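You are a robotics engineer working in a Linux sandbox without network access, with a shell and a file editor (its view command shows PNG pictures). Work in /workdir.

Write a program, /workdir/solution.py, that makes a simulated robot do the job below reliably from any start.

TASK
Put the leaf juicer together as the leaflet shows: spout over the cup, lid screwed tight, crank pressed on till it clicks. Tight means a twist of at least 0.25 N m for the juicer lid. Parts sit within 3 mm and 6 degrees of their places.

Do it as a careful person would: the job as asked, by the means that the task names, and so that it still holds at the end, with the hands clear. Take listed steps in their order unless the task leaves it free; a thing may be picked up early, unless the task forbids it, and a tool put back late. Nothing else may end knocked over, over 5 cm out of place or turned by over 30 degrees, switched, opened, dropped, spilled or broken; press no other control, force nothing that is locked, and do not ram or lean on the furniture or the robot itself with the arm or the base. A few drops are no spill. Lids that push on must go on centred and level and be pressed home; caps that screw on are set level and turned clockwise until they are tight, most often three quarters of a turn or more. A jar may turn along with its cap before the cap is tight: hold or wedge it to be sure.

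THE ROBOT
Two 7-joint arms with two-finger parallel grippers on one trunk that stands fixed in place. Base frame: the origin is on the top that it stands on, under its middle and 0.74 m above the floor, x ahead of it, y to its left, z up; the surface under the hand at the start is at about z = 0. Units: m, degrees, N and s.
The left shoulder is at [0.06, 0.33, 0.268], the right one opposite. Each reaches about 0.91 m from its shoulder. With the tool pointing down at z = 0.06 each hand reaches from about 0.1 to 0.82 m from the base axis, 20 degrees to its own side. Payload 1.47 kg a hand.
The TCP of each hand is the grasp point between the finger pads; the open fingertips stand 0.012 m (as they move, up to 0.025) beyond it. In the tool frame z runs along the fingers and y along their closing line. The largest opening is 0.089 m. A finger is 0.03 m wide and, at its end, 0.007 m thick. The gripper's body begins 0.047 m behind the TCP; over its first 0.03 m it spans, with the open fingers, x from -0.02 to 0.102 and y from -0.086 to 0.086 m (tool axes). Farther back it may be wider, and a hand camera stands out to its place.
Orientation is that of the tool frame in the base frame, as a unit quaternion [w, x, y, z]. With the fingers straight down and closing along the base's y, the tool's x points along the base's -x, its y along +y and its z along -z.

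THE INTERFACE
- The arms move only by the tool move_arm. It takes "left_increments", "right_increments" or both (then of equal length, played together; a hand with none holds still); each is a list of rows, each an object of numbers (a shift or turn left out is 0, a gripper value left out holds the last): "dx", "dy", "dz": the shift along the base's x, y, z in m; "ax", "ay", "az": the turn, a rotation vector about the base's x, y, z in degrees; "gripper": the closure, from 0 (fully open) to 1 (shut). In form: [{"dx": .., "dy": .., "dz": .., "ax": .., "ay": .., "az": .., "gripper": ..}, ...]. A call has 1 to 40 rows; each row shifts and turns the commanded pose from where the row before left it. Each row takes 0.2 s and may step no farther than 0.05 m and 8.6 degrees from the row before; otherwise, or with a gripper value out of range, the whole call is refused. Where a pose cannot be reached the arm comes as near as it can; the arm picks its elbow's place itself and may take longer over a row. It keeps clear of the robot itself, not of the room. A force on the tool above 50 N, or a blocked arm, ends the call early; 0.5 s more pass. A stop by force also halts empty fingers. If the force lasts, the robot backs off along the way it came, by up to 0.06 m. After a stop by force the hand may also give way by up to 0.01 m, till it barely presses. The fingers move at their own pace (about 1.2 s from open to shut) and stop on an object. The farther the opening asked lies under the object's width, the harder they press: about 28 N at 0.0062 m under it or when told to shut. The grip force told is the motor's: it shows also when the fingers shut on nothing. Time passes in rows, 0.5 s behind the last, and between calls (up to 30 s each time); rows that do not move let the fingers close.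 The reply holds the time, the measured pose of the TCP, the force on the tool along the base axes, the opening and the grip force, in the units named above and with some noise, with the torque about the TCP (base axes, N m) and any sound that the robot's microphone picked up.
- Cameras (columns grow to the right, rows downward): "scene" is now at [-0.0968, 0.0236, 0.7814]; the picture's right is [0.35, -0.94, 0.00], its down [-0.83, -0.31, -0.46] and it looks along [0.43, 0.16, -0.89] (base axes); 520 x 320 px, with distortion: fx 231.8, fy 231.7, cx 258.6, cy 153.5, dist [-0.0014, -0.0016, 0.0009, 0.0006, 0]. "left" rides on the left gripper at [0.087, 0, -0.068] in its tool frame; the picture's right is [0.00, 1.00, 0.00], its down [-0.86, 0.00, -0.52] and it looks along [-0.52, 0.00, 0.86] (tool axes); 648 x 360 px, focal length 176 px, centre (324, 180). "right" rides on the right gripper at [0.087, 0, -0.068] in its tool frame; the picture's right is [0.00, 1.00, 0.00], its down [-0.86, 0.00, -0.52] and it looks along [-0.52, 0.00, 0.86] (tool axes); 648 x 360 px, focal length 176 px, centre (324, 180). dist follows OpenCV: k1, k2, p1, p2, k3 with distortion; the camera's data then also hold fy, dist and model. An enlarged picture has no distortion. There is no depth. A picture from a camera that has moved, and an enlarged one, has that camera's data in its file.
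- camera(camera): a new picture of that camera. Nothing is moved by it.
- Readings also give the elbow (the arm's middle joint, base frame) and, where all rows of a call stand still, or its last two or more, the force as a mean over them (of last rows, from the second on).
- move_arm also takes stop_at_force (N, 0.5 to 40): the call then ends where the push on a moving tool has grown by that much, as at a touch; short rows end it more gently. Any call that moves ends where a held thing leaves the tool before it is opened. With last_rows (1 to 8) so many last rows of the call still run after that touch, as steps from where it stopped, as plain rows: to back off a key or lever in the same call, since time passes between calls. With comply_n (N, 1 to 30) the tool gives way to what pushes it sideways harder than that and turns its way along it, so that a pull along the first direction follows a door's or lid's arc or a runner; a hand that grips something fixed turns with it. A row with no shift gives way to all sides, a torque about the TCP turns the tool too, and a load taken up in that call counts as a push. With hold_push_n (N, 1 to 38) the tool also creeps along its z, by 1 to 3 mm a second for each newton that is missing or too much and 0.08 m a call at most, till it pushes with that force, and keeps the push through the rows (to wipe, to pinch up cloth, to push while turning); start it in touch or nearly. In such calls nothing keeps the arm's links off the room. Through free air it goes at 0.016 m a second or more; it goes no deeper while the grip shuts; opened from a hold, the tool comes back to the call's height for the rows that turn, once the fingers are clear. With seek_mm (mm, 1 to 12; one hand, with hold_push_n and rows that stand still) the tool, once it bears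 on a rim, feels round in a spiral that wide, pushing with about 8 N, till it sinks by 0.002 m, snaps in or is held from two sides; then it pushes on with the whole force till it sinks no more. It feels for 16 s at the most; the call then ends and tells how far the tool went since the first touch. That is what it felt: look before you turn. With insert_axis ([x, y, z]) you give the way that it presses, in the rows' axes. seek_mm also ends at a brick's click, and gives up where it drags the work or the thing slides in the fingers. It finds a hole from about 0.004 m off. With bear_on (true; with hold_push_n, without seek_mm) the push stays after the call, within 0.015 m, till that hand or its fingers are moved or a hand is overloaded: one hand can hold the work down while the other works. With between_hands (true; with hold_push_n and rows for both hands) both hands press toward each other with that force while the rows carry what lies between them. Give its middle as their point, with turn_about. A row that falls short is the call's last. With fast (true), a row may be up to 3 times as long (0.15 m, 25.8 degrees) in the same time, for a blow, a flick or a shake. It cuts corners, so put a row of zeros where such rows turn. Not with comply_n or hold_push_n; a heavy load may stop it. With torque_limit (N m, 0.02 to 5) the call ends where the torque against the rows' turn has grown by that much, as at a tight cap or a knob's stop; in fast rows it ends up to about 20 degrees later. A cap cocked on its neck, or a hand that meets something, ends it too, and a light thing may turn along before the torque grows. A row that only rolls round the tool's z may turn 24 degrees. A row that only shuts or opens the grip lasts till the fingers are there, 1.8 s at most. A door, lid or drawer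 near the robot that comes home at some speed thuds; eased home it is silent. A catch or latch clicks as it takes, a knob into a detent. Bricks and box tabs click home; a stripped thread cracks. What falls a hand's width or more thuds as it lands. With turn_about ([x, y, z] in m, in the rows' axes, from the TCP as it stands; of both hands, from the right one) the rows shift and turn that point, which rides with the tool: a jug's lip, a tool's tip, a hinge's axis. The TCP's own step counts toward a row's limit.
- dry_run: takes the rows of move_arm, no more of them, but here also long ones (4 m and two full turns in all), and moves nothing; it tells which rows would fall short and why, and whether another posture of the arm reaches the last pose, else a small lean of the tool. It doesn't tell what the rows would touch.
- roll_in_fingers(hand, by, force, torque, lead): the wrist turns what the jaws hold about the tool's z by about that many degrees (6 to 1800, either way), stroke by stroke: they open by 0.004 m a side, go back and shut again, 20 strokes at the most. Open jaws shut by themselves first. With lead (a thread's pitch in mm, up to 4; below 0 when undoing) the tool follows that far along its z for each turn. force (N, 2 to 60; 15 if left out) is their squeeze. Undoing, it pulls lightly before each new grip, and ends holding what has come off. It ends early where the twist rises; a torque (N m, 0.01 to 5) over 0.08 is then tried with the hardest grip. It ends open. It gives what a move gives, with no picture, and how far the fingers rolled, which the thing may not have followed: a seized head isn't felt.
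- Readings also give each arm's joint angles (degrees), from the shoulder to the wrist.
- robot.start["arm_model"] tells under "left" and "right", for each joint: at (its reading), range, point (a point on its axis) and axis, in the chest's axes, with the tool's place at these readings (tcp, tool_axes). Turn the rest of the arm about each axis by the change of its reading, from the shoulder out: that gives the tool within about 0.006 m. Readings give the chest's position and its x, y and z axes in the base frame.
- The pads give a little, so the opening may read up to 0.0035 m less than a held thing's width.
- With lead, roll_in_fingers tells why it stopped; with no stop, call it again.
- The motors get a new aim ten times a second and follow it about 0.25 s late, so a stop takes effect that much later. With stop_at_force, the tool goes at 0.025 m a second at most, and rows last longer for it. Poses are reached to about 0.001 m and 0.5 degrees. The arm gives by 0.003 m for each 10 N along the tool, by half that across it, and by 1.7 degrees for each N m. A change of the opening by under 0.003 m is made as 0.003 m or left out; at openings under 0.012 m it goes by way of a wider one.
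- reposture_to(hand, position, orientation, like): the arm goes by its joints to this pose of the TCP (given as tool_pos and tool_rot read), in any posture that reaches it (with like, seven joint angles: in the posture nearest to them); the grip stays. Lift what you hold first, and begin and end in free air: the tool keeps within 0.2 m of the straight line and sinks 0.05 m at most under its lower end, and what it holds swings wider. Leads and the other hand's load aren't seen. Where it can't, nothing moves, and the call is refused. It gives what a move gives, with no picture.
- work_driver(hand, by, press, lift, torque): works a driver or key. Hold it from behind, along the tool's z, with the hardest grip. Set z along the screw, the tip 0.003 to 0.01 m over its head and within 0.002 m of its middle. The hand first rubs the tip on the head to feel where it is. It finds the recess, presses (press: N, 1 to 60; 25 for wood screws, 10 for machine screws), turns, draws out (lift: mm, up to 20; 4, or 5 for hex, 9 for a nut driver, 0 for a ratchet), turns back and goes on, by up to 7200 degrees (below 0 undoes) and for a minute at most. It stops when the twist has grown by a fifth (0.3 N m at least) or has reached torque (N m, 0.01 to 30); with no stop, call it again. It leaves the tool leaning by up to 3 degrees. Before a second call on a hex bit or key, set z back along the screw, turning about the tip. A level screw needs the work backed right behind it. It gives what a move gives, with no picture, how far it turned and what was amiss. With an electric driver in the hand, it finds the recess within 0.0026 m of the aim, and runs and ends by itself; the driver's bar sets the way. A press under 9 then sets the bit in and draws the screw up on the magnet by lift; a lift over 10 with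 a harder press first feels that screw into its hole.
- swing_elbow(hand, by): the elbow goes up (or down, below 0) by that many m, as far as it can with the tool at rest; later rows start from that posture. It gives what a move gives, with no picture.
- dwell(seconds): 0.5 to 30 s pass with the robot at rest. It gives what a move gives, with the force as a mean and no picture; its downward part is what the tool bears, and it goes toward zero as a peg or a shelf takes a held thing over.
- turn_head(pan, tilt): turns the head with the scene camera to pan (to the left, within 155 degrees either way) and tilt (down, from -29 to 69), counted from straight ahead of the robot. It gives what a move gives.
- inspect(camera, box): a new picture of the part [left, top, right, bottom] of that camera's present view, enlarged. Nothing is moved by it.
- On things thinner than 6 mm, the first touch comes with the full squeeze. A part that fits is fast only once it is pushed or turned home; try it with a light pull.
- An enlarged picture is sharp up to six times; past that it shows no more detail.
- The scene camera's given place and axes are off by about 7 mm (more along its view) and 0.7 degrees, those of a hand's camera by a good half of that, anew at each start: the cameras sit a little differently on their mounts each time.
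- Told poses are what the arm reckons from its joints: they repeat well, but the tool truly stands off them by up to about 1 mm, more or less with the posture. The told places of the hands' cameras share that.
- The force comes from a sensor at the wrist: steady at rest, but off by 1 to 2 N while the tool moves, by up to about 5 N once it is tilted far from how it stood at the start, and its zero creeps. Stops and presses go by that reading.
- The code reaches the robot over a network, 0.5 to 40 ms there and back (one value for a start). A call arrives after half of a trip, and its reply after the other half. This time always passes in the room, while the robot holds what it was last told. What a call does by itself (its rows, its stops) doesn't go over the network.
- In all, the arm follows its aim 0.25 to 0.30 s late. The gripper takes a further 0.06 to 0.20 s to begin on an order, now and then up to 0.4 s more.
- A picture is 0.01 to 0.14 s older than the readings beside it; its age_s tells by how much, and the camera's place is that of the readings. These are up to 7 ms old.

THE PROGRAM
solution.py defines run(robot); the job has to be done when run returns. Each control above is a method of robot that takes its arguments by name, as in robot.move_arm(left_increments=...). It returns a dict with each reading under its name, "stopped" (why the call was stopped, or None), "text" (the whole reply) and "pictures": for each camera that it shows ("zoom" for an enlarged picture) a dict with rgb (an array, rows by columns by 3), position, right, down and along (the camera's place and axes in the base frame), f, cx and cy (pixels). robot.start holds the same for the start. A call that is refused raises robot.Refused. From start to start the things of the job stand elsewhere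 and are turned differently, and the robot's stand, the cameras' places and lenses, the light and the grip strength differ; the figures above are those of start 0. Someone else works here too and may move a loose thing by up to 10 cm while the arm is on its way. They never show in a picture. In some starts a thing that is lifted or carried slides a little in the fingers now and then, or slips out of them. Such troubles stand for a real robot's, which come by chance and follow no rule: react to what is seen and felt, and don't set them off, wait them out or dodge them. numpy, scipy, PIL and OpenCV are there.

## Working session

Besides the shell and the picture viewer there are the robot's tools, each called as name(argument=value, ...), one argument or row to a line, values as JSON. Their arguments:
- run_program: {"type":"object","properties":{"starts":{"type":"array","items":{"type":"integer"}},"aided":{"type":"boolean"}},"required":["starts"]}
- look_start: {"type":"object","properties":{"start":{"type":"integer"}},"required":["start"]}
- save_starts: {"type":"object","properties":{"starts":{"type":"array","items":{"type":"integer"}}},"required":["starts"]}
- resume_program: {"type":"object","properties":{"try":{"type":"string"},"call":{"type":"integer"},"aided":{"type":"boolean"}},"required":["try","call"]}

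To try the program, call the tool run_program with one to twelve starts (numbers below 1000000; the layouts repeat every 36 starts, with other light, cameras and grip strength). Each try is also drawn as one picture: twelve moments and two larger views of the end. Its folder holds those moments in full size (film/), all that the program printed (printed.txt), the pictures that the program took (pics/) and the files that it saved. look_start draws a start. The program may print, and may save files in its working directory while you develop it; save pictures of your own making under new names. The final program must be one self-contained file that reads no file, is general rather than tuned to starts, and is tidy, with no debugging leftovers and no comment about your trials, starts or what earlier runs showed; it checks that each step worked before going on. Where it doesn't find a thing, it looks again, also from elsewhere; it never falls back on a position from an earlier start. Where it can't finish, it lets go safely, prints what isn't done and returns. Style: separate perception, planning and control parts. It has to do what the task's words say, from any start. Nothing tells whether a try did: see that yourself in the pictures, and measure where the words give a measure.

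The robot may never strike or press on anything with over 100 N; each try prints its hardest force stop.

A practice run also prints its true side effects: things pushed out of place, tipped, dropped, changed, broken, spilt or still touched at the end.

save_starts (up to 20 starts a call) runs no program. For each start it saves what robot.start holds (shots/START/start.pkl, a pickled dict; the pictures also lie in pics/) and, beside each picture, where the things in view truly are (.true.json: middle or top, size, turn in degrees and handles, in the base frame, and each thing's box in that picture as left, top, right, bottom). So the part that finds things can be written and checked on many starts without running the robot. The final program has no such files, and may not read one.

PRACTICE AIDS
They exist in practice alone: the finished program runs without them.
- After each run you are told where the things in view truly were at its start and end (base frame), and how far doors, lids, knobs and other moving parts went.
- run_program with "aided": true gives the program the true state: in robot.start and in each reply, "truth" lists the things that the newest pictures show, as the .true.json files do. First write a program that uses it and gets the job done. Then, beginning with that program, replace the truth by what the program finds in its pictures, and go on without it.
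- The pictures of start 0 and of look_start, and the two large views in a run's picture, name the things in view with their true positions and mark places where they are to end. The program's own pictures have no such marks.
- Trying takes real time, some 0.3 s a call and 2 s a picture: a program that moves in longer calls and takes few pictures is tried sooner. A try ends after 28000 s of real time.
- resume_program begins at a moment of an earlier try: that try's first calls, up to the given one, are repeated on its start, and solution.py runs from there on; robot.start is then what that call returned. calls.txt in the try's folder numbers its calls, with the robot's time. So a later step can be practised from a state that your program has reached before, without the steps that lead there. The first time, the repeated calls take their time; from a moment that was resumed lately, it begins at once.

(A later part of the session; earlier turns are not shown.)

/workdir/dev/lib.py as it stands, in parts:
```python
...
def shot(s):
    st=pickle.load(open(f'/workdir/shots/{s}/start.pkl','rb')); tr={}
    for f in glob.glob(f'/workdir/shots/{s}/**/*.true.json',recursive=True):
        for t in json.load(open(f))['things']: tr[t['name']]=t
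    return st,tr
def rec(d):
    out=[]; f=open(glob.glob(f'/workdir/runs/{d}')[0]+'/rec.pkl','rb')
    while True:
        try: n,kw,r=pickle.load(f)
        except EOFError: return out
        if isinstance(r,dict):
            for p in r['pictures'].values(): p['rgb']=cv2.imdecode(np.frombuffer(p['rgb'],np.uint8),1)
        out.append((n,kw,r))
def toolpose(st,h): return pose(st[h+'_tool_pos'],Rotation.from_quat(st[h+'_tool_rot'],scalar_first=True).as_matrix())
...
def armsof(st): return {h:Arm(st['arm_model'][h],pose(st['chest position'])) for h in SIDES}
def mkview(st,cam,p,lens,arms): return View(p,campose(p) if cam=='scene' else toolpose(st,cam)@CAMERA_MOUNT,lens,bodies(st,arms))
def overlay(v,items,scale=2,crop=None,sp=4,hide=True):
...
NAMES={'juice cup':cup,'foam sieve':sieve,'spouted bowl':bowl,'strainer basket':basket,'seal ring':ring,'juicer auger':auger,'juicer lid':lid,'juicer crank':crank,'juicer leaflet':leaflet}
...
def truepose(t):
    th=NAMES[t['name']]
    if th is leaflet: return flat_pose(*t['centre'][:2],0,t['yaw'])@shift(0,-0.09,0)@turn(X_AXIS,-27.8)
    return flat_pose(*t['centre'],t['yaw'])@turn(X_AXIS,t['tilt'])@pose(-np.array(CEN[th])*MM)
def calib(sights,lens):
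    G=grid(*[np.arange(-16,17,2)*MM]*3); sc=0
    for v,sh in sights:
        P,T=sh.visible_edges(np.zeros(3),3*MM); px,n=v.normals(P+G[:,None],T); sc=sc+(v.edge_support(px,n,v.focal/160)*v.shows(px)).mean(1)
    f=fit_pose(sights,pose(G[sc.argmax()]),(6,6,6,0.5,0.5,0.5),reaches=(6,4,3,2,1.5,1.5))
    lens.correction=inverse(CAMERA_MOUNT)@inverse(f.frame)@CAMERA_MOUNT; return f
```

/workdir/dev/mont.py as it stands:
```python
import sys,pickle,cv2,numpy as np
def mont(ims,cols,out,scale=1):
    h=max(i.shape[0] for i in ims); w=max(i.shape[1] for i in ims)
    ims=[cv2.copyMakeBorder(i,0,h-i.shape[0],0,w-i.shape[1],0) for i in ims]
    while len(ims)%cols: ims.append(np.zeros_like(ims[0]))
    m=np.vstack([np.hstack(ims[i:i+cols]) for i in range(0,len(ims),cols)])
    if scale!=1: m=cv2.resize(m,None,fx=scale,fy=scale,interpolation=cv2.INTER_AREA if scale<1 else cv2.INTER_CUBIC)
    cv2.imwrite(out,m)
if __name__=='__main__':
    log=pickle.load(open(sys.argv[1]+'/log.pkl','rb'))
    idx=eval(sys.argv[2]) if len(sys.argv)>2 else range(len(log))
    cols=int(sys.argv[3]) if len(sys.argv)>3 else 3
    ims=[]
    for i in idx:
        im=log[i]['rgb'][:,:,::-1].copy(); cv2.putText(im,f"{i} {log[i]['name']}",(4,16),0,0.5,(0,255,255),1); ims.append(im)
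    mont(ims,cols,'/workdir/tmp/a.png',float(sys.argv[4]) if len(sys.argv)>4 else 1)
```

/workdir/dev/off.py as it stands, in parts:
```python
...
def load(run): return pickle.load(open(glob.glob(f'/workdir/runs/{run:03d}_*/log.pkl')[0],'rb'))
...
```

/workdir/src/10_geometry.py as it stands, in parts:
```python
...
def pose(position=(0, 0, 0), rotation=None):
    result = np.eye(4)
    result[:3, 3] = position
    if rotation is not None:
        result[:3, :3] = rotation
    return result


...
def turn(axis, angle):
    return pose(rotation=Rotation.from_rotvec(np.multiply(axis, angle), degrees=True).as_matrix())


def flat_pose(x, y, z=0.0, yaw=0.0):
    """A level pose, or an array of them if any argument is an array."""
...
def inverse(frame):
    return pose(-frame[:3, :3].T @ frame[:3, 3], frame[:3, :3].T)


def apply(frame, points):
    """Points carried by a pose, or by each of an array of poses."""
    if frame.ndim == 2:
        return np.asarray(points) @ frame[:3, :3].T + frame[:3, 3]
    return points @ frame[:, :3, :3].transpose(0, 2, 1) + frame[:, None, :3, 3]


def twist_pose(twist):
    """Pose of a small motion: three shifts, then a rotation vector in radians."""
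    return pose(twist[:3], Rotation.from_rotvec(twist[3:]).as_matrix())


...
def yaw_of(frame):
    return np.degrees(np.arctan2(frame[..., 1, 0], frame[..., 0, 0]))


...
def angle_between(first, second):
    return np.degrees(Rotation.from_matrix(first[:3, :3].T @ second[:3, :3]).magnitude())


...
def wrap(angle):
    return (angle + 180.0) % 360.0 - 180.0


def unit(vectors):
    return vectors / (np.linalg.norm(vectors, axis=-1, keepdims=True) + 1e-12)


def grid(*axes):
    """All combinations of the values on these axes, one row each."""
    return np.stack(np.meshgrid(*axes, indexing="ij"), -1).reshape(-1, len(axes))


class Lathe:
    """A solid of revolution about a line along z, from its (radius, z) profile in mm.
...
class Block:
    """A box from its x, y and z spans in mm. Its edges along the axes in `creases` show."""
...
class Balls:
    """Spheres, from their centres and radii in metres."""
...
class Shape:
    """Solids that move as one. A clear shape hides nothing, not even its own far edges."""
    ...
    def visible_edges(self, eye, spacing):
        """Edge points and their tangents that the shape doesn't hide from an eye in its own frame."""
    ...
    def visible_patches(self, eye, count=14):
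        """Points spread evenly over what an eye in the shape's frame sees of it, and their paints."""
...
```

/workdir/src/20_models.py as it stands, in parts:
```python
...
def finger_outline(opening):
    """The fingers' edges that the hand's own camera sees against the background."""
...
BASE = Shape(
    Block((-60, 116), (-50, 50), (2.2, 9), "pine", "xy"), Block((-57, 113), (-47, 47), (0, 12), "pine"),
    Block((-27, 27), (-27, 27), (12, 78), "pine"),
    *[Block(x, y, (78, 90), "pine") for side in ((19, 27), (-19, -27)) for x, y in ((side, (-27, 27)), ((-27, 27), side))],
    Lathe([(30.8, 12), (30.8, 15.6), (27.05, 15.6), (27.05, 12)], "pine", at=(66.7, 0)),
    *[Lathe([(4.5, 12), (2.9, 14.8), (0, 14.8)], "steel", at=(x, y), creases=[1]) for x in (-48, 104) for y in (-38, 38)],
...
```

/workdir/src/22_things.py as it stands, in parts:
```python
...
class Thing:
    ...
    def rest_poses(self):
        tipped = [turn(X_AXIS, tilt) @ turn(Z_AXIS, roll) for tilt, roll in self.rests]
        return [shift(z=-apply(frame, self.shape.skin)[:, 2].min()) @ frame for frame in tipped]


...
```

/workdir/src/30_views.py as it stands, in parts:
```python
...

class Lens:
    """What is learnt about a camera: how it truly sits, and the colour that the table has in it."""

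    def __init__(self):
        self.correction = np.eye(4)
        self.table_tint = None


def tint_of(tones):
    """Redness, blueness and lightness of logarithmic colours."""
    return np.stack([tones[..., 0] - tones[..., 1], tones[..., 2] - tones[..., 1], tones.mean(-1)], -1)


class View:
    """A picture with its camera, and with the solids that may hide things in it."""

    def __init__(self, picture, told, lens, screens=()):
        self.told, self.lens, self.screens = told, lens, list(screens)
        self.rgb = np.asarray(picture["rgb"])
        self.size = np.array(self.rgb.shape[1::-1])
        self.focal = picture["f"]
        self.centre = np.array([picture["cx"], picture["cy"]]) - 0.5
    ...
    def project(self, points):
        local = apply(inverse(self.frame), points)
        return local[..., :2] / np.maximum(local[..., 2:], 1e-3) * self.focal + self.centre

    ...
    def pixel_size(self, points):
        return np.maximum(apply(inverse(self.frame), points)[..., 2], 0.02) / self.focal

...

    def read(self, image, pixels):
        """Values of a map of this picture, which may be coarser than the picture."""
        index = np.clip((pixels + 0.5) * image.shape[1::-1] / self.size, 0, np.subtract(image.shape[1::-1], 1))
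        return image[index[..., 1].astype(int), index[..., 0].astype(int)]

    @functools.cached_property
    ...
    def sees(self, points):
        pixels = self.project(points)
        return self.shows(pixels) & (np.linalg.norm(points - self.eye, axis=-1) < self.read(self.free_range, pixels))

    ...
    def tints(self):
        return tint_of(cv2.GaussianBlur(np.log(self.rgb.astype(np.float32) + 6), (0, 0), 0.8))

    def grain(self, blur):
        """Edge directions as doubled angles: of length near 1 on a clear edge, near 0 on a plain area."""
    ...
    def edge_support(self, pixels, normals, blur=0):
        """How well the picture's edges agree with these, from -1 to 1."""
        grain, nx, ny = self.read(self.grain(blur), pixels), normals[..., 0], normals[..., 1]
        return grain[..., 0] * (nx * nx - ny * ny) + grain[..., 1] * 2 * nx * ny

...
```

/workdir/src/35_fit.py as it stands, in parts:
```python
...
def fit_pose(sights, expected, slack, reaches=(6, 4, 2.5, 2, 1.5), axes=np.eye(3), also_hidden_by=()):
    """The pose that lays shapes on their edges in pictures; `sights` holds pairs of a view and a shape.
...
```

View /workdir/tmp/a.png

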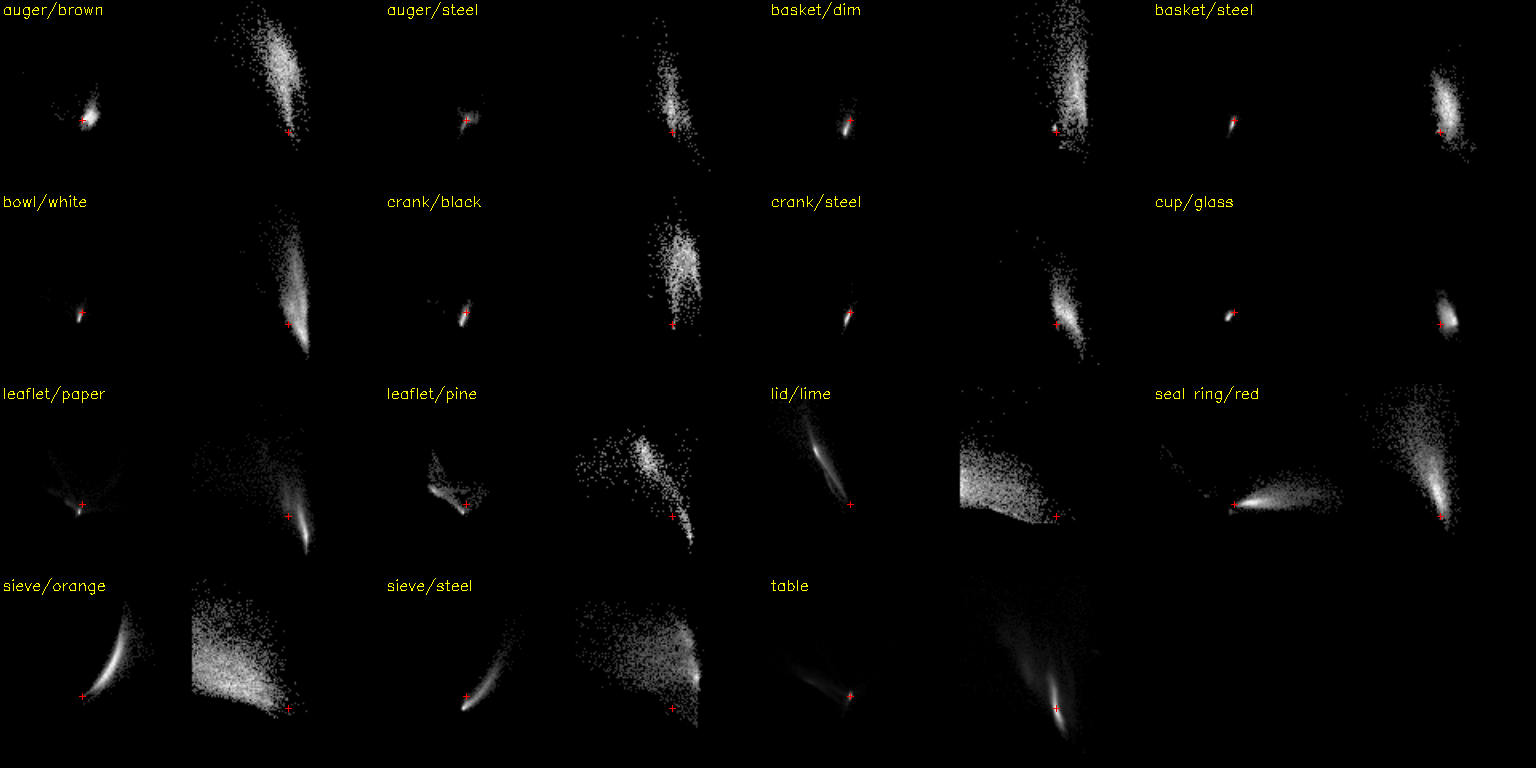

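```bash
cd /workdir; cat > src/40_detect.py <<'E'


# ======================================================================================
# Perception: finding things
# ======================================================================================

@functools.cache
def aspect(shape, direction):
    """What a shape shows toward a direction: edge points, their tangents, patches, their paints."""
    eye = shape.middle + max(0.35, 3 * shape.radius) * unit(np.array(direction))
    patches, paints = shape.visible_patches(eye, 18 if shape.radius < 0.1 else 24)
    painted = np.array([paint in PAINTS for paint in paints], bool)
    return (*shape.visible_edges(eye, shape.radius / 6), patches[painted],
            np.array([list(PAINTS).index(paint) for paint in paints[painted]], int))


def likeness(view, shape, frames, blur=None):
    """For each pose, how well the colours and, given a blur, the edges agree with the shape: -1 to 1."""
    eyes = ((view.eye - frames[:, :3, 3])[:, None] @ frames[:, :3, :3])[:, 0]
    codes = np.rint(3 * unit(eyes - shape.middle)).astype(int)
    _, firsts, groups = np.unique(codes @ [49, 7, 1], return_index=True, return_inverse=True)
    result = np.zeros(len(frames))
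    for group, first in enumerate(firsts):
        edges, tangents, patches, paints = aspect(shape, tuple(codes[first]))
        chosen = frames[groups == group]
        points = apply(chosen, patches)
        colours = view.read(view.paint_odds, view.project(points), paints) * view.sees(points)
        weights = np.bincount(paints)[paints] ** -0.5
        merit = colours @ weights / max(weights.sum(), 1)
        if blur is not None:
            points = apply(chosen, edges)
            pixels, normals = view.normals(points, tangents @ chosen[:, :3, :3].transpose(0, 2, 1))
            merit = 0.4 * merit + 0.6 * (view.edge_support(pixels, normals, blur) * view.sees(points)).mean(1)
        result[groups == group] = merit
    return result


def best_apart(guesses, merits, apart, count):
    """The best rows of x, y and yaw, leaving out those that are much like a better one."""
    chosen = []
    while len(chosen) < count and merits.max() > 0:
        chosen.append(guesses[merits.argmax()])
        alike = ((np.linalg.norm(guesses[:, :2] - chosen[-1][:2], axis=1) < apart)
                 & (abs(wrap(guesses[:, 2] - chosen[-1][2])) < 50))
        merits = np.where(alike, 0, merits)
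    return chosen


def search(views, thing, rest, allowed, yaws=None, count=3):
    """Likely poses of a thing that lies in one way on the table, as pairs of merit and pose.

    `allowed` tells for rows of x and y whether the thing's middle may be there.
    """
    shape = thing.shape
    centred = pose(-apply(rest, shape.middle) * (1, 1, 0)) @ rest
    step = shape.radius / 6
    spots = grid(*[np.arange(-1.1, 1.1, step)] * 2)
    spots = spots[allowed(spots)]
    middles = np.c_[spots, np.full(len(spots), apply(rest, shape.middle)[2])]
    promise = sum(view.paint_near(shape, middles) for view in views)
    spots = spots[np.argsort(-promise)[:min(600, np.sum(promise > 0.03))]]
    if not len(spots):
        return []
    size = np.median([view.pixel_size(middles[promise.argmax()]) for view in views])

    def frames(guesses):
        x, y, yaw = np.transpose(guesses)
        if len(yaws) == 1:
            yaw = np.degrees(np.arctan2(views[0].eye[1] - y, views[0].eye[0] - x))
        return flat_pose(x, y, 0, yaw) @ centred

    def merits(guesses, fineness=None):
        blur = fineness and min(8, round(0.5 * fineness / size))
        return sum(likeness(view, shape, frames(guesses), blur) for view in views)

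    if yaws is None:
        yaws = [0] if thing.plain and abs(rest[2, 2]) > 0.99 else range(0, 360, 20)
    guesses = np.c_[np.repeat(spots, len(yaws), 0), np.tile(yaws, len(spots))]
    guesses = guesses[np.argsort(-merits(guesses))[:1200]]
    nudges = grid(*[np.linspace(-step, step, 7)] * 2, np.linspace(-12, 12, 7) if len(yaws) > 1 else [0])
    found = []
    for guess in best_apart(guesses, merits(guesses, step), shape.radius / 2, count):
        near = merits(guess + nudges, step / 3)
        found.append((near.max(), frames(guess + nudges[[near.argmax()]])[0]))
    return sorted(found, key=lambda pair: -pair[0])


def table_tint(view, points):
    """The commonest plain colour at these points of the picture."""
    pixels = view.project(points[view.sees(points)])
    plain = np.linalg.norm(view.read(view.grain(2), pixels), axis=1) < 0.2
    tints = view.read(view.tints, pixels[plain])
    if len(tints) < 30:
        return None
    alike = (abs(tints[::len(tints) // 200 + 1, None, :2] - tints[:, :2]) < (0.02, 0.035)).all(2)
    return np.median(tints[alike[alike.sum(1).argmax()]], axis=0)


def find_table(views):
    """The table's frame: where its top covers most of the table's colour, backed by the wall's."""
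    cell, steps = 0.02, np.arange(-1.5, 1.5, 0.02)
    spots = grid(steps, steps, [0])
    votes = sum(view.read(view.table_odds, view.project(spots)) * view.sees(spots) for view in views)
    votes = np.clip(votes, -1, 1).reshape(len(steps), -1).astype(np.float32)
    best, frame = -np.inf, None
    for yaw in range(0, 180, 2):
        index = ((apply(turn(Z_AXIS, yaw), spots)[:, 1::-1] - steps[0]) / cell).astype(np.float32)
        turned = cv2.remap(votes, index.reshape(*votes.shape, 2), None, cv2.INTER_LINEAR)
        covered = cv2.blur(turned, tuple(np.rint(2 * TABLE_HALF[::-1] / cell).astype(int)))
        if covered.max() > best:
            best, frame = covered.max(), turn(Z_AXIS, yaw) @ pose(spots[covered.argmax()])
    frame = fit_pose([(view, TABLE) for view in views], frame, (20, 20, 0.1, 0.01, 0.01, 2), reaches=(8, 5, 3)).frame
    wall = grid(np.arange(-0.7, 0.7, 0.02), [TABLE_HALF[1]], np.arange(0.04, 0.4, 0.02))

    def backing(table):
        points = apply(table, wall)
        return sum(np.sum(view.sees(points) * view.read(view.paint_odds, view.project(points), list(PAINTS).index("tile")))
                   for view in views)

    return max(frame, frame @ turn(Z_AXIS, 180), key=backing), best
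E
python3 - <<'E'
p='/workdir/src/30_views.py'; s=open(p).read()
s=s.replace('''    def read(self, image, pixels):
        """Values of a map of this picture, which may be coarser than the picture."""
        index = np.clip((pixels + 0.5) * image.shape[1::-1] / self.size, 0, np.subtract(image.shape[1::-1], 1))
        return image[index[..., 1].astype(int), index[..., 0].astype(int)]
''','''    def read(self, image, pixels, *layer):
        """Values of a map of this picture, which may be coarser than the picture."""
        index = np.clip((pixels + 0.5) * image.shape[1::-1] / self.size, 0, np.subtract(image.shape[1::-1], 1))
        return image[(index[..., 1].astype(int), index[..., 0].astype(int), *layer)]
''')
s=s.replace('''        return tint_of(cv2.GaussianBlur(np.log(self.rgb.astype(np.float32) + 6), (0, 0), 0.8))
''','''        """Redness, blueness and lightness, such that a shadow changes only the last."""
        red, green, blue = cv2.split(cv2.GaussianBlur(np.log(self.rgb.astype(np.float32) + 6), (0, 0), 0.8))
        light = (red + green + blue) / 3
        return np.dstack([red - green, blue - green - 0.07 * light, light])

    def density(self, paint):
        centre, spread = np.float32(paint)
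        squared = (((self.tints - np.float32(self.lens.table_tint) - centre) / spread) ** 2).sum(2)
        return (1 + squared / 6) ** -4.5 / spread.prod()

    @functools.cached_property
    def table_odds(self):
        """From -1 to 1, whether the table's top is what the picture shows around each pixel."""
        share = self.density(TABLE_PAINT) / (self.density(TABLE_PAINT) + 300)
        return np.clip(4 * cv2.blur(share, (7, 7)) - 2.6, -1, 1)

    @functools.cached_property
    def paint_odds(self):
        """From -1 to 1, whether each pixel shows a paint rather than the table or anything else."""
        rival = self.density(TABLE_PAINT)
        densities = [self.density(paint) * np.prod(paint[1]) for paint in PAINTS.values()]
        return np.dstack([2 * density / (density + 0.03 + rival * np.prod(paint[1])) - 1
                          for density, paint in zip(densities, PAINTS.values())])

    def paint_near(self, shape, points):
        """Roughly, which share of the picture round these points has one of the shape's paints."""
        paints = [index for index, paint in enumerate(PAINTS) if any(paint == solid.paint for solid in shape.solids)]
        shares = cv2.integral(np.clip(self.paint_odds[..., paints].max(2), 0, 1))
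        pixels, half = self.project(points), 0.6 * shape.radius / self.pixel_size(points)[:, None]
        (left, top), (right, bottom) = (np.clip(pixels + way * half, 0, self.size).astype(int).T for way in (-1, 1))
        total = shares[bottom, right] - shares[bottom, left] - shares[top, right] + shares[top, left]
        return total / (2 * half[:, 0]) ** 2 * (self.sees(points) | (shape.radius > 0.1))
''')
a=s.index('def tint_of'); b=s.index('class View')
s=s[:a]+s[b:]
s=s.replace('''class Lens:''','''# Redness, blueness and lightness of each paint beside the table's, and how much they vary.
TABLE_PAINT = ((0, 0, -0.05), (0.014, 0.018, 0.35))
PAINTS = {
    "white": ((-0.04, 0.09, -0.1), (0.02, 0.03, 0.45)),
    "paper": ((-0.04, 0.09, 0.15), (0.025, 0.03, 0.3)),
    "steel": ((-0.035, 0.1, -0.3), (0.025, 0.04, 0.35)),
    "dim": ((-0.06, 0.17, -0.8), (0.03, 0.06, 0.5)),
    "black": ((-0.04, 0.15, -1.1), (0.04, 0.07, 0.35)),
    "glass": ((-0.08, 0.07, -0.08), (0.02, 0.025, 0.18)),
    "tile": ((-0.14, 0.06, -0.1), (0.025, 0.03, 0.35)),
    "brown": ((0.13, 0.05, -1.1), (0.06, 0.07, 0.4)),
    "red": ((0.6, 0.02, -0.7), (0.25, 0.08, 0.45)),
    "orange": ((0.48, -0.4, -0.6), (0.12, 0.18, 0.4)),
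    "lime": ((-0.47, -0.6, -0.5), (0.09, 0.13, 0.35)),
    "pine": ((-0.48, -0.05, -0.8), (0.12, 0.07, 0.45)),
}


class Lens:''')
open(p,'w').write(s)
E
cat >> dev/lib.py <<'E'
def startviews(s):
    """views of a recorded standing survey or of a saved start"""
    L={c:Lens() for c in('scene','left','right')}
    if s>=36:
        R=rec(f'016_start{s}'); st0=R[0][2]; V={h:[] for h in SIDES}; sc=[]
        for n,kw,r in R:
            if 'left_tool_pos' in r: st=r
            if n=='inspect': h=kw['camera']; V[h].append((View(r['pictures']['zoom'],CAMERA_MOUNT,L[h]),finger_outline(st[h+'_opening'])))
            if n=='camera': sc.append(r['pictures']['scene'])
    else:
        st0=shot(s)[0]; sc=[]; V={h:[(View(st0['pictures'][h],CAMERA_MOUNT,L[h]),finger_outline(st0[h+'_opening']))] for h in SIDES}
    arms=armsof(st0)
    for h in SIDES: calib(V[h],L[h])
    return [mkview(st0,'scene',p,L['scene'],arms) for p in [st0['pictures']['scene']]+sc]+[mkview(st0,h,st0['pictures'][h],L[h],arms) for h in SIDES],shot(s%36)[1]
E
cat > tmp/q.py <<'E'
exec(open('/workdir/dev/lib.py').read())
ims=[]
for s in range(36,48):
    V,tr=startviews(s); t=time.time()
    V[0].lens.table_tint=table_tint(V[0],grid(np.arange(0,0.5,0.01),np.arange(-0.3,0.3,0.01),[0]))
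    F,b=find_table(V[:-2]); print(s,V[0].lens.table_tint,F[:2,3],round(yaw_of(F),1),round(b,2),round(time.time()-t,2), (inverse(F)@truepose(tr['juicer leaflet']))[:2,3] if 'juicer leaflet' in tr else '')
    X,Y=np.meshgrid(np.arange(-0.9,0.9,0.0045),np.arange(0.6,-0.6,-0.0045)); P=apply(F,np.dstack([X,Y,0*X]))
    acc=0;w=1e-3;od=0
    for v in V[:-2]:
        m=v.sees(P); acc=acc+v.read(v.rgb,v.project(P))[...,::-1]*m[...,None].astype(float); w=w+m; od=od+v.read(v.table_odds,v.project(P))*m
    im=(acc/w[...,None]).astype(np.uint8).copy(); im[...,0][od>0]=0; cv2.rectangle(im,(int(0.2/0.0045),int(0.17/0.0045)),(int(1.6/0.0045),int(1.03/0.0045)),(0,0,255)); ims.append(im)
mont(ims,4,'tmp/a.png')
E
time python3 tmp/q.py
```

```text
36 [ 0.09 -0.56  5.16] [0.31 0.33] 44.9 0.4 0.58 [0.11 0.16]
37 [ 0.08 -0.52  5.03] [ 0.36 -0.32] -90.1 0.26 0.54 [0.02 0.18]
38 [ 0.13 -0.55  4.78] [ 0.4  -0.17] -44.6 0.41 0.53 [0.03 0.15]
39 [ 0.06 -0.55  4.97] [ 0.3  -0.26] -90.6 0.29 0.53 [-0.01  0.14]
40 [ 0.12 -0.6   4.87] [ 0.4  -0.17] -44.7 0.4 0.55 [-0.    0.18]
41 [ 0.07 -0.51  5.29] [ 0.11 -0.03] 135.5 0.38 0.56 
42 [ 0.08 -0.5   4.75] [ 0.41 -0.17] -44.4 0.35 0.53 [-0.    0.14]
43 [ 0.11 -0.61  5.05] [ 0.39 -0.18] -45.6 0.42 0.53 [0.08 0.18]
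44 [ 0.01 -0.5   4.88] [0.4  0.18] -135.6 0.36 0.52 [0.   0.14]
45 [ 0.06 -0.56  4.75] [ 0.4  -0.18] -45.6 0.35 0.51 [0.01 0.13]
46 [ 0.13 -0.59  4.95] [0.31 0.25] -90.5 0.33 0.51 [-0.12  0.12]
47 [ 0.04 -0.49  4.74] [ 0.38 -0.23] -46.4 0.36 0.49 [0.12 0.17]
real	0m11.787s
user	0m14.468s
sys	0m0.272s
```

View /workdir/tmp/a.png

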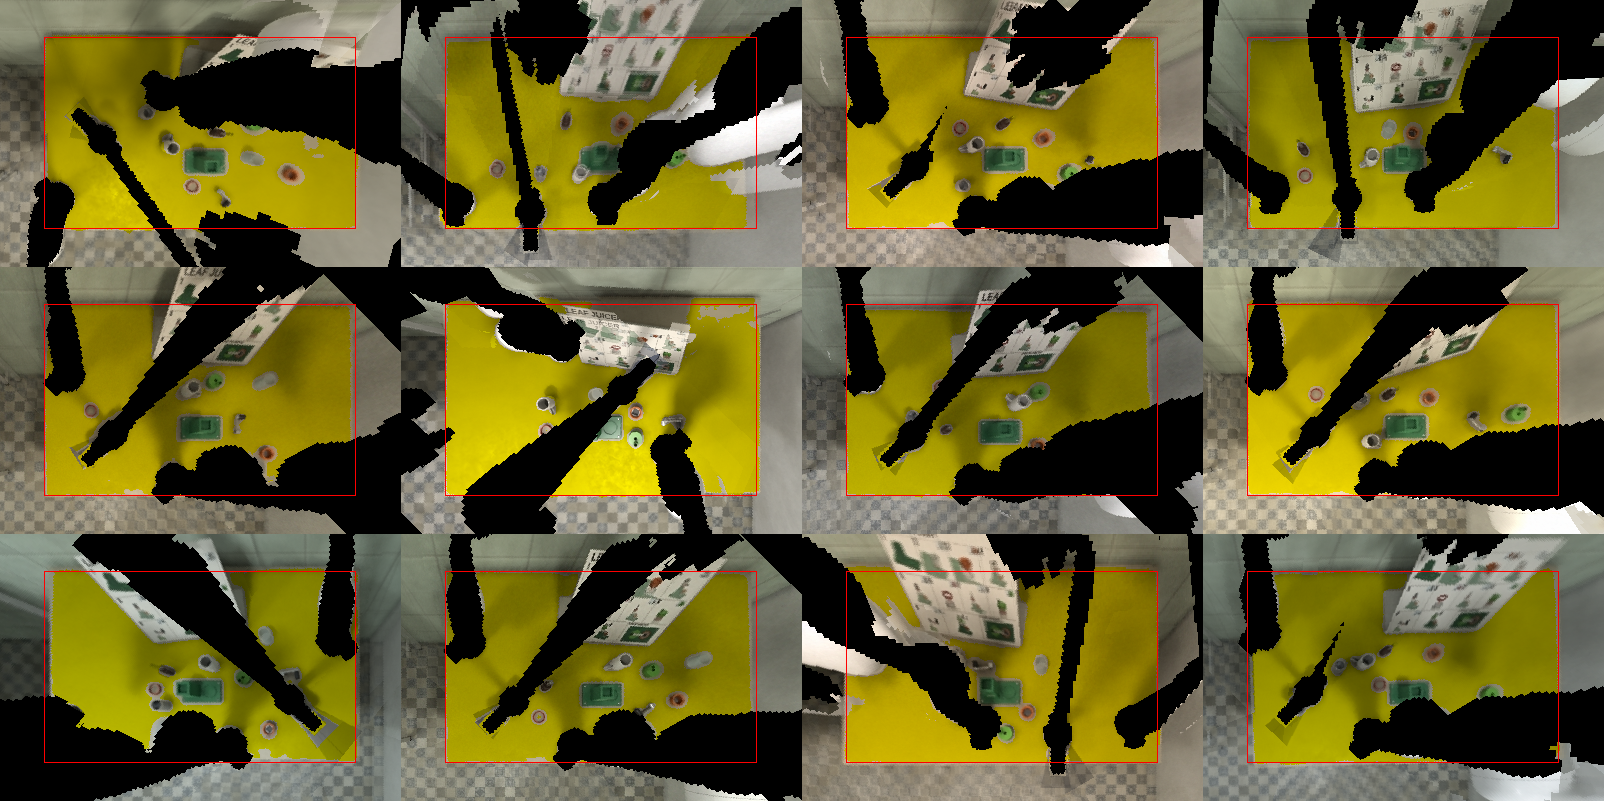

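```bash
cd /workdir; cat > tmp/q.py <<'E'
exec(open('/workdir/dev/lib.py').read())
R=rec('016_start46')
for n,kw,r in R:
    if n in('camera','start'): print(r['pictures']['scene']['position'])
L=pickle.load(open('runs/015_start27/log.pkl','rb')); print([(i,l['name']) for i,l in enumerate(L)])
lens=Lens(); lens.correction=twist_pose(np.array([1.7,-1.2,5.7,4.8,-3.3,2.9])*MM); ims=[]
for l in L:
    if 'mast' in l['name']:
        v=View(l,toolpose(l['st'],l['cam'])@CAMERA_MOUNT,lens); print(v.eye); ims.append(overlay(v,[(MAST,np.eye(4))],1.2,hide=False))
mont(ims,2,'tmp/a.png')
E
python3 tmp/q.py
```

```text
[-0.1   0.03  0.78]
[-0.19 -0.06  0.78]
[-0.09 -0.    0.78]
[-0.19  0.06  0.78]
[(0, 'base'), (1, 'base'), (2, 'base'), (3, 'base'), (4, 'base'), (5, 'base'), (6, 'base'), (7, 'fingers 0.0888'), (8, 'fingers 0.0888'), (9, 'fingers 0.07'), (10, 'fingers 0.07'), (11, 'fingers 0.05'), (12, 'fingers 0.05'), (13, 'fingers 0.03'), (14, 'fingers 0.03'), (15, 'fingers 0.012'), (16, 'fingers 0.012'), (17, 'fingers 0'), (18, 'fingers 0'), (19, 'gripper'), (20, 'gripper'), (21, 'gripper'), (22, 'gripper'), (23, 'mast'), (24, 'mast'), (25, 'mast')]
[ 0.25 -0.12  0.24]
[0.3  0.02 0.22]
[0.24 0.14 0.24]
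```

View /workdir/tmp/a.png

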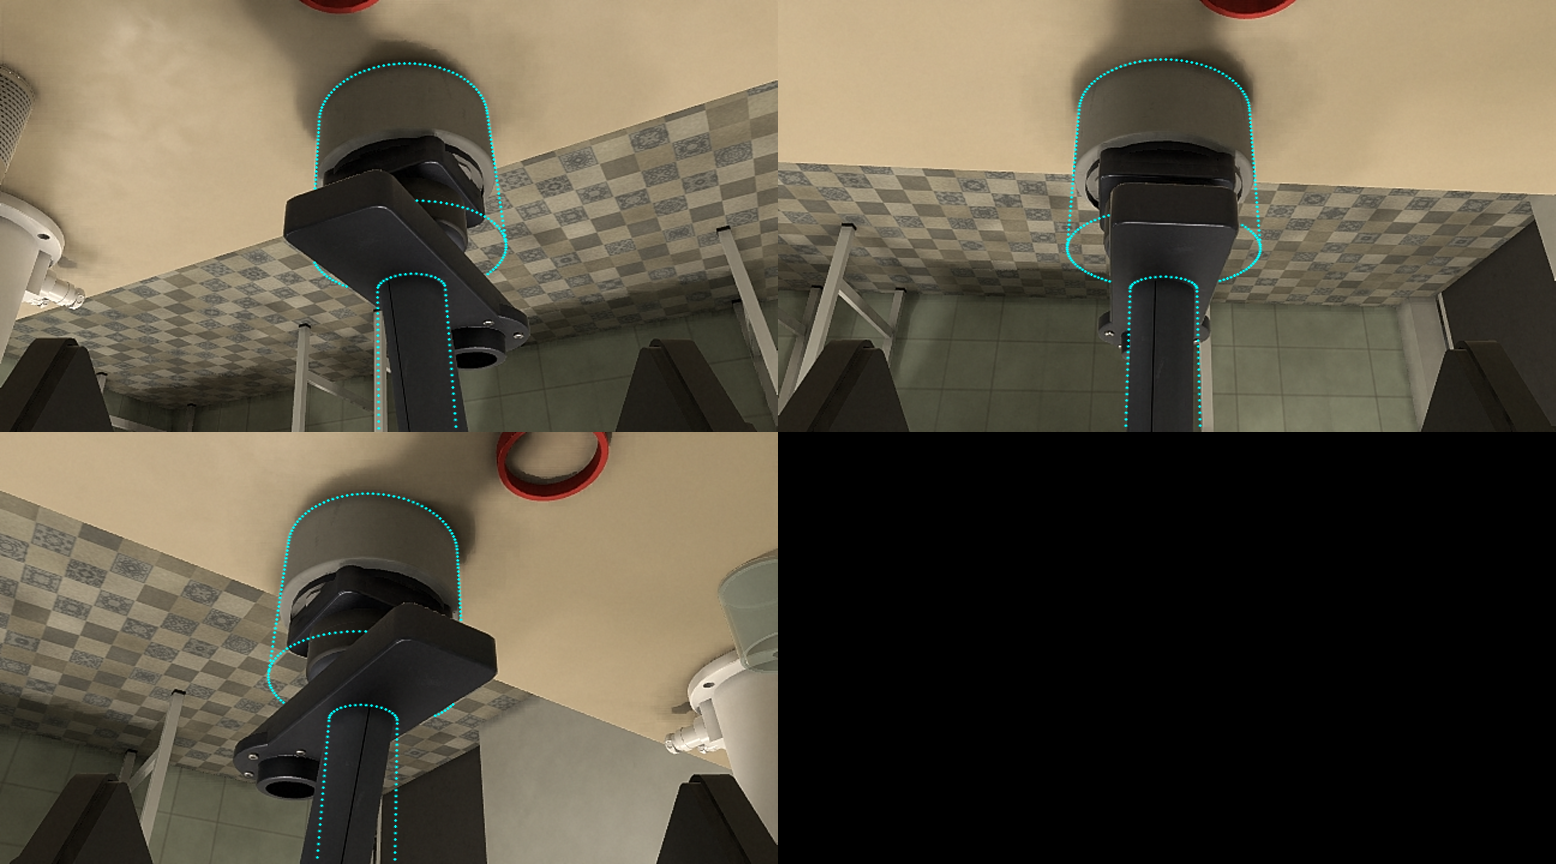

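```bash
cd /workdir; python3 - <<'E'
p='/workdir/src/20_models.py'; s=open(p).read()
a=s.index('MAST = '); b=s.index('# Rods')
s=s[:a]+'''MAST = Shape(Lathe([(0, 0), (50, 0), (50, 88), (0, 88)]), Block((-110, 73), (-26, 26), (88, 107)),
             Balls(np.linspace((0, 0, 0.11), (-0.14, 0, 0.66), 30), np.full(30, 0.02)))

'''+s[b:]
open(p,'w').write(s)
E
cat > tmp/q.py <<'E'
exec(open('/workdir/dev/lib.py').read())
ims=[]; out={}
for s in range(int(sys.argv[1]),48):
    V,tr=startviews(s); t=time.time()
    V[0].lens.table_tint=table_tint(V[0],grid(np.arange(0,0.5,0.01),np.arange(-0.3,0.3,0.01),[0]))
    F,b=find_table(V[:-2]); top=apply(F,grid(np.arange(-0.68,0.68,0.015),np.arange(-0.41,0.41,0.015),[0]))
    for v in V[-2:]: v.lens.table_tint=table_tint(v,top)
    V=[v for v in V if v.lens.table_tint is not None]
    loc=lambda xy: apply(inverse(F),np.c_[xy,0*xy[:,0]])[:,:2]
    on=lambda xy:(abs(loc(xy))<TABLE_HALF).all(1)
    r=search(V,leaflet,leaflet.rest_poses[0],lambda xy:on(xy)&(loc(xy)[:,1]>0),yaws=yaw_of(F)+np.arange(-30,31,15)); t1=time.time()-t
    LF=r[0][1]; msg=f'{s} n{len(V)} leaf {np.array([m for m,_ in r])}'
    f=fit_pose([(v,LEAFLET) for v in V],LF,(15,15,0.1,0.01,0.01,4),reaches=(6,4,3)); 
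    if 'juicer leaflet' in tr:
        T=truepose(tr['juicer leaflet']); msg+=f' err {(LF[:2,3]-T[:2,3])*1000} {wrap(yaw_of(LF)-yaw_of(T)):.0f} fit {(f.frame[:2,3]-T[:2,3])*1000} {wrap(yaw_of(f.frame)-yaw_of(T)):.0f}'
    for v in V: v.screens.append((LEAFLET,f.frame)); del v.free_range
    t=time.time(); r=search(V,base,np.eye(4),on); B=r[0][1]; fb=fit_pose([(v,BASE) for v in V],B,(8,8,0.1,0.01,0.01,4))
    print(msg,f'| base {np.array([m for m,_ in r])}',(inverse(F)@fb.frame)[:2,3],round(wrap(yaw_of(fb.frame)-yaw_of(F))),round(fb.agreement,2),round(t1,1),round(time.time()-t,1))
    out[s]=(F,f.frame,fb.frame)
pickle.dump(out,open('tmp/rooms.pkl','wb'))
E
time python3 tmp/q.py 0
```

```text
0 n3 leaf [0.43 0.36 0.34] err [351.28 508.73] 52 fit [346.89 508.13] 52 | base [0.9  0.52 0.2 ] [-0.06 -0.1 ] 1 0.59 0.9 1.5
1 n3 leaf [1.34 0.38 0.12] err [-1.25  8.98] -2 fit [-5.65  0.02] -0 | base [0.65 0.54 0.25] [-0.04 -0.13] 0 0.69 0.9 1.2
2 n3 leaf [1.19 0.38 0.29] err [-4.67 -4.87] -2 fit [-5.43 -4.7 ] 0 | base [1.58 0.86 0.37] [ 0.   -0.12] 1 0.74 1.0 1.2
3 n3 leaf [1.21 0.34 0.27] err [-7.98 -2.17] -1 fit [-5.91 -2.08] 0 | base [0.12 0.09 0.08] [0.09 0.19] 9 0.51 0.9 1.2
4 n3 leaf [1.18 0.44 0.4 ] err [-12.17   8.54] -2 fit [-2.15  2.92] -0 | base [1.03 0.74 0.28] [-0.02 -0.13] 0 0.62 0.9 1.2
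5 n3 leaf [0.54 0.16 0.08] | base [1.01 0.71 0.42] [-0.04 -0.13] 1 0.73 0.8 1.2
6 n3 leaf [1.21 0.36 0.33] err [-7.1  -6.69] 1 fit [-0.25 -9.92] 1 | base [1.08 0.76 0.4 ] [-0.07 -0.08] 6 0.56 0.9 1.2
7 n3 leaf [1.01 0.5  0.32] err [-3.13 -8.3 ] 1 fit [-3.26 -1.87] 0 | base [1.36 0.83 0.5 ] [ 0.02 -0.11] 2 0.75 0.9 1.2
8 n3 leaf [1.11 0.39 0.28] err [-0.12  9.21] 0 fit [-0.25  4.38] 1 | base [1.06 0.66 0.05] [-0.01 -0.07] -7 0.67 0.9 1.2
9 n3 leaf [1.19 0.28 0.27] err [-12.88   1.1 ] -1 fit [-3.43 -2.88] 1 | base [1.37 0.83 0.13] [-0.03 -0.12] 1 0.77 0.9 1.1
10 n3 leaf [0.15 0.12 0.1 ] err [  101.03 -1000.94] 42 fit [  101.42 -1007.64] 41 | base [0.28 0.2  0.03] [-0.75 -0.15] 3 0.38 0.8 1.1
11 n3 leaf [1.11 0.41 0.29] err [-1.5  -0.51] -2 fit [-0.46 -0.14] -1 | base [1.08 0.72 0.31] [-0.01 -0.11] 6 0.75 0.8 1.1
12 n3 leaf [1.34 0.41 0.36] err [1.17 7.3 ] -1 fit [-3.49  4.99] 0 | base [1.37 0.78 0.11] [-0.04 -0.12] 0 0.71 0.9 1.1
13 n3 leaf [0.9  0.43 0.04] | base [0.92 0.62 0.25] [-0.02 -0.12] 1 0.64 0.8 1.1
14 n3 leaf [0.95 0.33 0.14] err [-1.47  2.73] -0 fit [-4.5   2.72] 0 | base [1.04 0.62 0.06] [-0.07 -0.11] 1 0.71 0.8 1.0
15 n3 leaf [1.07 0.44 0.29] err [-0.81 -6.05] 0 fit [-1.46  0.58] -0 | base [1.41 0.93 0.54] [-0.   -0.12] 0 0.81 0.9 1.1
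16 n3 leaf [1.03 0.26 0.2 ] err [-2.3  -3.99] 1 fit [-5.13  2.38] -0 | base [0.69 0.45 0.31] [-0.04 -0.12] 2 0.68 0.8 1.1
17 n3 leaf [1.28 0.4  0.14] err [-1.11  7.61] 1 fit [-1.59  3.2 ] 0 | base [1.56 1.11 0.65] [-0.03 -0.12] -2 0.65 0.8 1.0
18 n3 leaf [0.02] err [-566.09 -642.55] 27 fit [-566.96 -641.3 ] 27 | base [0.02 0.02 0.02] [-0.4  -0.14] 135 0.36 0.6 1.0
19 n3 leaf [1.21 0.29 0.26] err [-4.16  5.51] -2 fit [-5.67  6.72] -1 | base [0.47 0.37 0.09] [-0.03 -0.12] 0 0.84 0.8 1.1
20 n3 leaf [1.18 0.54 0.19] err [-8.17 -2.7 ] 1 fit [-5.87  1.33] -0 | base [1.3  0.81 0.08] [-0.06 -0.12] -2 0.78 0.8 1.1
21 n3 leaf [1.22 0.39 0.39] err [-2.88 -6.68] 1 fit [-7.66 -2.78] 0 | base [1.35 0.89 0.39] [-0.04 -0.12] 0 0.55 0.9 1.0
22 n3 leaf [1.21 0.36 0.31] err [ 0.65 -5.68] 2 fit [-2.31  3.47] -0 | base [0.98 0.65 0.29] [-0.02 -0.12] 1 0.58 0.8 1.1
23 n3 leaf [1.07 0.33 0.27] err [5.87 2.96] -2 fit [-3.1   4.53] -1 | base [1.14 0.76 0.28] [-0.02 -0.13] 2 0.58 0.9 1.1
24 n3 leaf [1.13 0.31 0.25] err [-7.03 -5.  ] 0 fit [-5.45 -8.04] 0 | base [0.92 0.63 0.24] [-0.01 -0.13] 0 0.66 0.8 1.1
25 n3 leaf [1.06 0.28 0.26] err [-3.76  5.38] 0 fit [-2.23 -1.31] 1 | base [1.5  0.79 0.06] [-0.03 -0.13] 0 0.67 0.9 1.1
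26 n3 leaf [1.13 0.42 0.28] err [3.97 1.63] -2 fit [-3.23  4.21] -0 | base [1.08 0.71 0.25] [-0.04 -0.14] -1 0.59 0.9 1.1
27 n3 leaf [1.2  0.16] err [-0.31  3.15] 1 fit [-3.27  0.84] -1 | base [1.46 1.11 0.49] [-0.04 -0.13] 1 0.7 0.9 1.1
28 n3 leaf [1.26 0.31 0.21] err [-4.32  1.96] -1 fit [-5.65  2.59] -1 | base [1.25 0.87 0.52] [-0.01 -0.12] 0 0.76 0.9 1.1
29 n3 leaf [1.09 0.23 0.22] err [8.35 5.61] -4 fit [5.   6.85] -3 | base [1.46 0.81 0.18] [-0.04 -0.12] -1 0.81 0.9 1.1
30 n3 leaf [0.15 0.1  0.04] err [ -69.52 -755.71] -67 fit [ -66.24 -762.48] -65 | base [0.59 0.46 0.19] [-0.62 -0.35] 39 0.78 0.8 1.1
31 n3 leaf [0.57 0.35 0.32] err [ 0.97 -6.3 ] -2 fit [ 4.51 -6.21] -1 | base [1.26 0.7  0.06] [-0.02 -0.12] 1 0.77 0.8 1.1
32 n3 leaf [1.23 0.19 0.19] err [-2.13 12.82] -0 fit [-5.84 10.07] -0 | base [0.86 0.57 0.38] [-0.   -0.13] 0 0.69 0.9 1.1
33 n3 leaf [1.18 0.4  0.33] err [1.61 1.69] -3 fit [-5.01  1.39] 0 | base [1.32 0.81 0.04] [-0.06 -0.13] 0 0.55 0.9 1.1
34 n3 leaf [0.06 0.01] err [ 205.17 1063.02] -49 fit [ 203.32 1062.35] -50 | base [0.04 0.02 0.02] [-0.05  0.33] 159 0.58 0.7 1.0
35 n3 leaf [1.12 0.48] err [-7.81 -3.92] 2 fit [-1.22 -2.36] 1 | base [1.22 0.7  0.06] [-0.09 -0.03] -13 0.76 0.8 1.1
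36 n6 leaf [0.7  0.45 0.41] err [195.6  330.86] 49 fit [194.16 316.47] 51 | base [0.08 0.07 0.05] [0.36 0.23] 34 0.56 1.3 2.2
37 n6 leaf [1.62 0.5  0.38] err [-1.34  7.72] -1 fit [-3.87  2.03] 0 | base [1.48 1.08 0.65] [-0.04 -0.12] 1 0.51 1.5 2.1
38 n6 leaf [1.51 0.6  0.55] err [-3.89  9.44] -2 fit [-2.19 -2.16] 1 | base [2.3  1.53 0.94] [-0.03 -0.12] 0 0.74 1.5 2.2
39 n6 leaf [1.6  0.42 0.38] err [-8.05 -1.51] -2 fit [-3.95 -0.71] 0 | base [1.39 1.03 0.53] [-0.03 -0.11] 0 0.62 1.6 2.1
40 n6 leaf [1.69 0.47 0.31] err [-10.27   6.33] -1 fit [-6.82 -0.23] -0 | base [1.99 1.24 0.51] [-0.03 -0.13] -1 0.66 1.5 2.2
41 n6 leaf [0.65 0.52 0.3 ] | base [0.05 0.04 0.03] [0.05 0.27] -85 0.35 1.4 2.0
42 n6 leaf [1.49 0.51 0.39] err [-9.17 -4.9 ] -0 fit [-2.04 -2.7 ] 0 | base [1.89 1.2  0.79] [-0.04 -0.13] -2 0.55 1.5 2.3
43 n6 leaf [1.31 0.63 0.52] err [-2.33 -8.71] 1 fit [-2.05 -6.19] 1 | base [1.96 1.36 0.5 ] [-0.03 -0.11] 0 0.6 1.6 2.2
44 n6 leaf [1.6  0.49 0.44] err [6.04 1.1 ] -4 fit [ 1.41 -1.76] -1 | base [1.74 1.08 0.4 ] [-0.02 -0.12] 0 0.57 1.5 2.2
45 n6 leaf [1.65 0.63 0.48] err [2.77 0.91] -1 fit [-3.25 -5.27] 1 | base [2.17 1.31 0.52] [-0.03 -0.12] 1 0.73 1.6 2.1
46 n6 leaf [1.59 0.45 0.36] err [3.68 3.22] -2 fit [-0.5   0.37] -0 | base [1.85 1.2  0.78] [-0.03 -0.13] 0 0.63 1.5 2.1
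47 n6 leaf [1.6  0.63 0.63] err [-0.21 -1.89] -1 fit [-1.45  0.91] -0 | base [1.51 0.97 0.47] [-0.01 -0.12] 2 0.59 1.4 2.1
real	2m5.164s
user	2m31.075s
sys	0m0.440s
```

```bash
cd /workdir; python3 - <<'E'
p='/workdir/src/30_views.py'; s=open(p).read()
s=s.replace('''    def paint_near(self, shape, points):
        """Roughly, which share of the picture round these points has one of the shape's paints."""
        paints = [index for index, paint in enumerate(PAINTS) if any(paint == solid.paint for solid in shape.solids)]
        shares = cv2.integral(np.clip(self.paint_odds[..., paints].max(2), 0, 1))
        pixels, half = self.project(points), 0.6 * shape.radius / self.pixel_size(points)[:, None]
''','''    def paint_near(self, paint, points, radius):
        """Which share of the picture round these points has this paint."""
        shares = cv2.integral(np.clip(self.paint_odds[..., paint], 0, 1))
        pixels, half = self.project(points), radius / self.pixel_size(points)[:, None]
''')
s=s.replace('''        return total / (2 * half[:, 0]) ** 2 * (self.sees(points) | (shape.radius > 0.1))
''','''        return total / (2 * half[:, 0]) ** 2
''')
s=s.replace('''        return np.dstack([2 * density / (density + 0.03 + rival * np.prod(paint[1])) - 1
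                          for density, paint in zip(densities, PAINTS.values())])
''','''        return np.dstack([2 * density / (density + 0.03 + rival * np.prod(paint[1])) - 1
                          for density, paint in zip(densities, PAINTS.values())]).astype(np.float32)
''')
open(p,'w').write(s)
p='/workdir/src/40_detect.py'; s=open(p).read()
s=s.replace('''    promise = sum(view.paint_near(shape, middles) for view in views)
''','''    paint = np.bincount(aspect(shape, (1, -2, 2))[3]).argmax()
    promise = sum(view.paint_near(paint, middles, 0.6 * shape.radius) * (view.sees(middles) | (shape.radius > 0.1))
                  for view in views)
''')
open(p,'w').write(s)
E
cat > tmp/q.py <<'E'
exec(open('/workdir/dev/lib.py').read())
rooms=pickle.load(open('tmp/rooms.pkl','rb')); res=collections.defaultdict(list); ims=[]; t=time.time()
for s in (1,2,3,4,6,7,8,9,11,12,14,15,16,17,19,20,21,22):
    V,tr=startviews(s); F,LF,B=rooms[s if s!=3 else 39]
    top=apply(F,grid(np.arange(-0.68,0.68,0.015),np.arange(-0.41,0.41,0.015),[0]))
    loc=lambda xy: apply(inverse(F),np.c_[xy,0*xy[:,0]])[:,:2]
    for ci,v in enumerate(V):
        v.lens.table_tint=table_tint(v,top)
        if v.lens.table_tint is None: continue
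        v.screens+=[(LEAFLET,LF),(BASE,B)]; del v.free_range
        on=lambda xy:(abs(loc(xy))<TABLE_HALF).all(1)&(np.min([sh.gap(fr,np.c_[xy,0*xy[:,0]+0.01]) for sh,fr in v.screens],0)>0.012)
        for n,tt in tr.items():
            th=NAMES[n]
            if th is leaflet: continue
            T=truepose(tt); mid=apply(T,th.shape.middle); vis=v.sees(apply(T,th.shape.skin)).mean()
            r=[x for rest in th.rest_poses[:2 if th is crank else 1] for x in search([v],th,rest,on)]
            good=[m for m,f in r if np.linalg.norm(apply(f,th.shape.middle)-mid)<0.025 and (th.plain or angle_between(f,T)<35)]
            bad=[(m,f) for m,f in r if np.linalg.norm(apply(f,th.shape.middle)-mid)>0.025 or not(th.plain or angle_between(f,T)<35)]
            g=max(good,default=0); b=max([m for m,_ in bad],default=0)
            res[th.name].append((vis,g,b,ci,v.pixel_size(mid)))
            if vis>0.9 and g<b and len(ims)<24:
                f=max(bad,key=lambda x:x[0])[1]; im=overlay(v,[(th.shape,f)],3,crop=40,sp=2)[:200,:260].copy(); cv2.putText(im,f'{s}/{ci} {th.name} {g:.2f} {b:.2f}',(2,14),0,0.5,(0,0,255)); ims.append(im)
print(time.time()-t)
for k,A in res.items():
    A=np.array(A); v=A[:,0]>0.9
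    print(f'{k:10s} n{v.sum()} true',np.quantile(A[v,1],[0,0.1,0.5,0.9]),'false',np.quantile(A[:,2],[0.5,0.9,1]),'wins',(A[v,1]>A[v,2]).mean().round(2))
mont(ims,6,'tmp/a.png')
E
time python3 tmp/q.py 0
```

```text
290.9658088684082
cup        n32 true [0.38 0.52 0.68 0.74] false [0.28 0.41 0.51] wins 1.0
sieve      n37 true [0.34 0.46 0.55 0.63] false [0.   0.35 0.37] wins 1.0
bowl       n36 true [0.   0.   0.69 0.78] false [0.56 0.8  0.84] wins 0.42
basket     n26 true [0.   0.   0.69 0.73] false [0.64 0.8  0.82] wins 0.27
seal ring  n32 true [0.56 0.71 0.82 0.91] false [0.25 0.47 0.63] wins 0.97
auger      n32 true [0.   0.31 0.4  0.5 ] false [0.   0.11 0.36] wins 0.97
lid        n32 true [0.44 0.51 0.63 0.7 ] false [0.54 0.62 0.66] wins 0.88
crank      n31 true [0.   0.   0.46 0.58] false [0.4  0.52 0.59] wins 0.61
real	4m51.314s
user	8m8.877s
sys	0m26.516s
```

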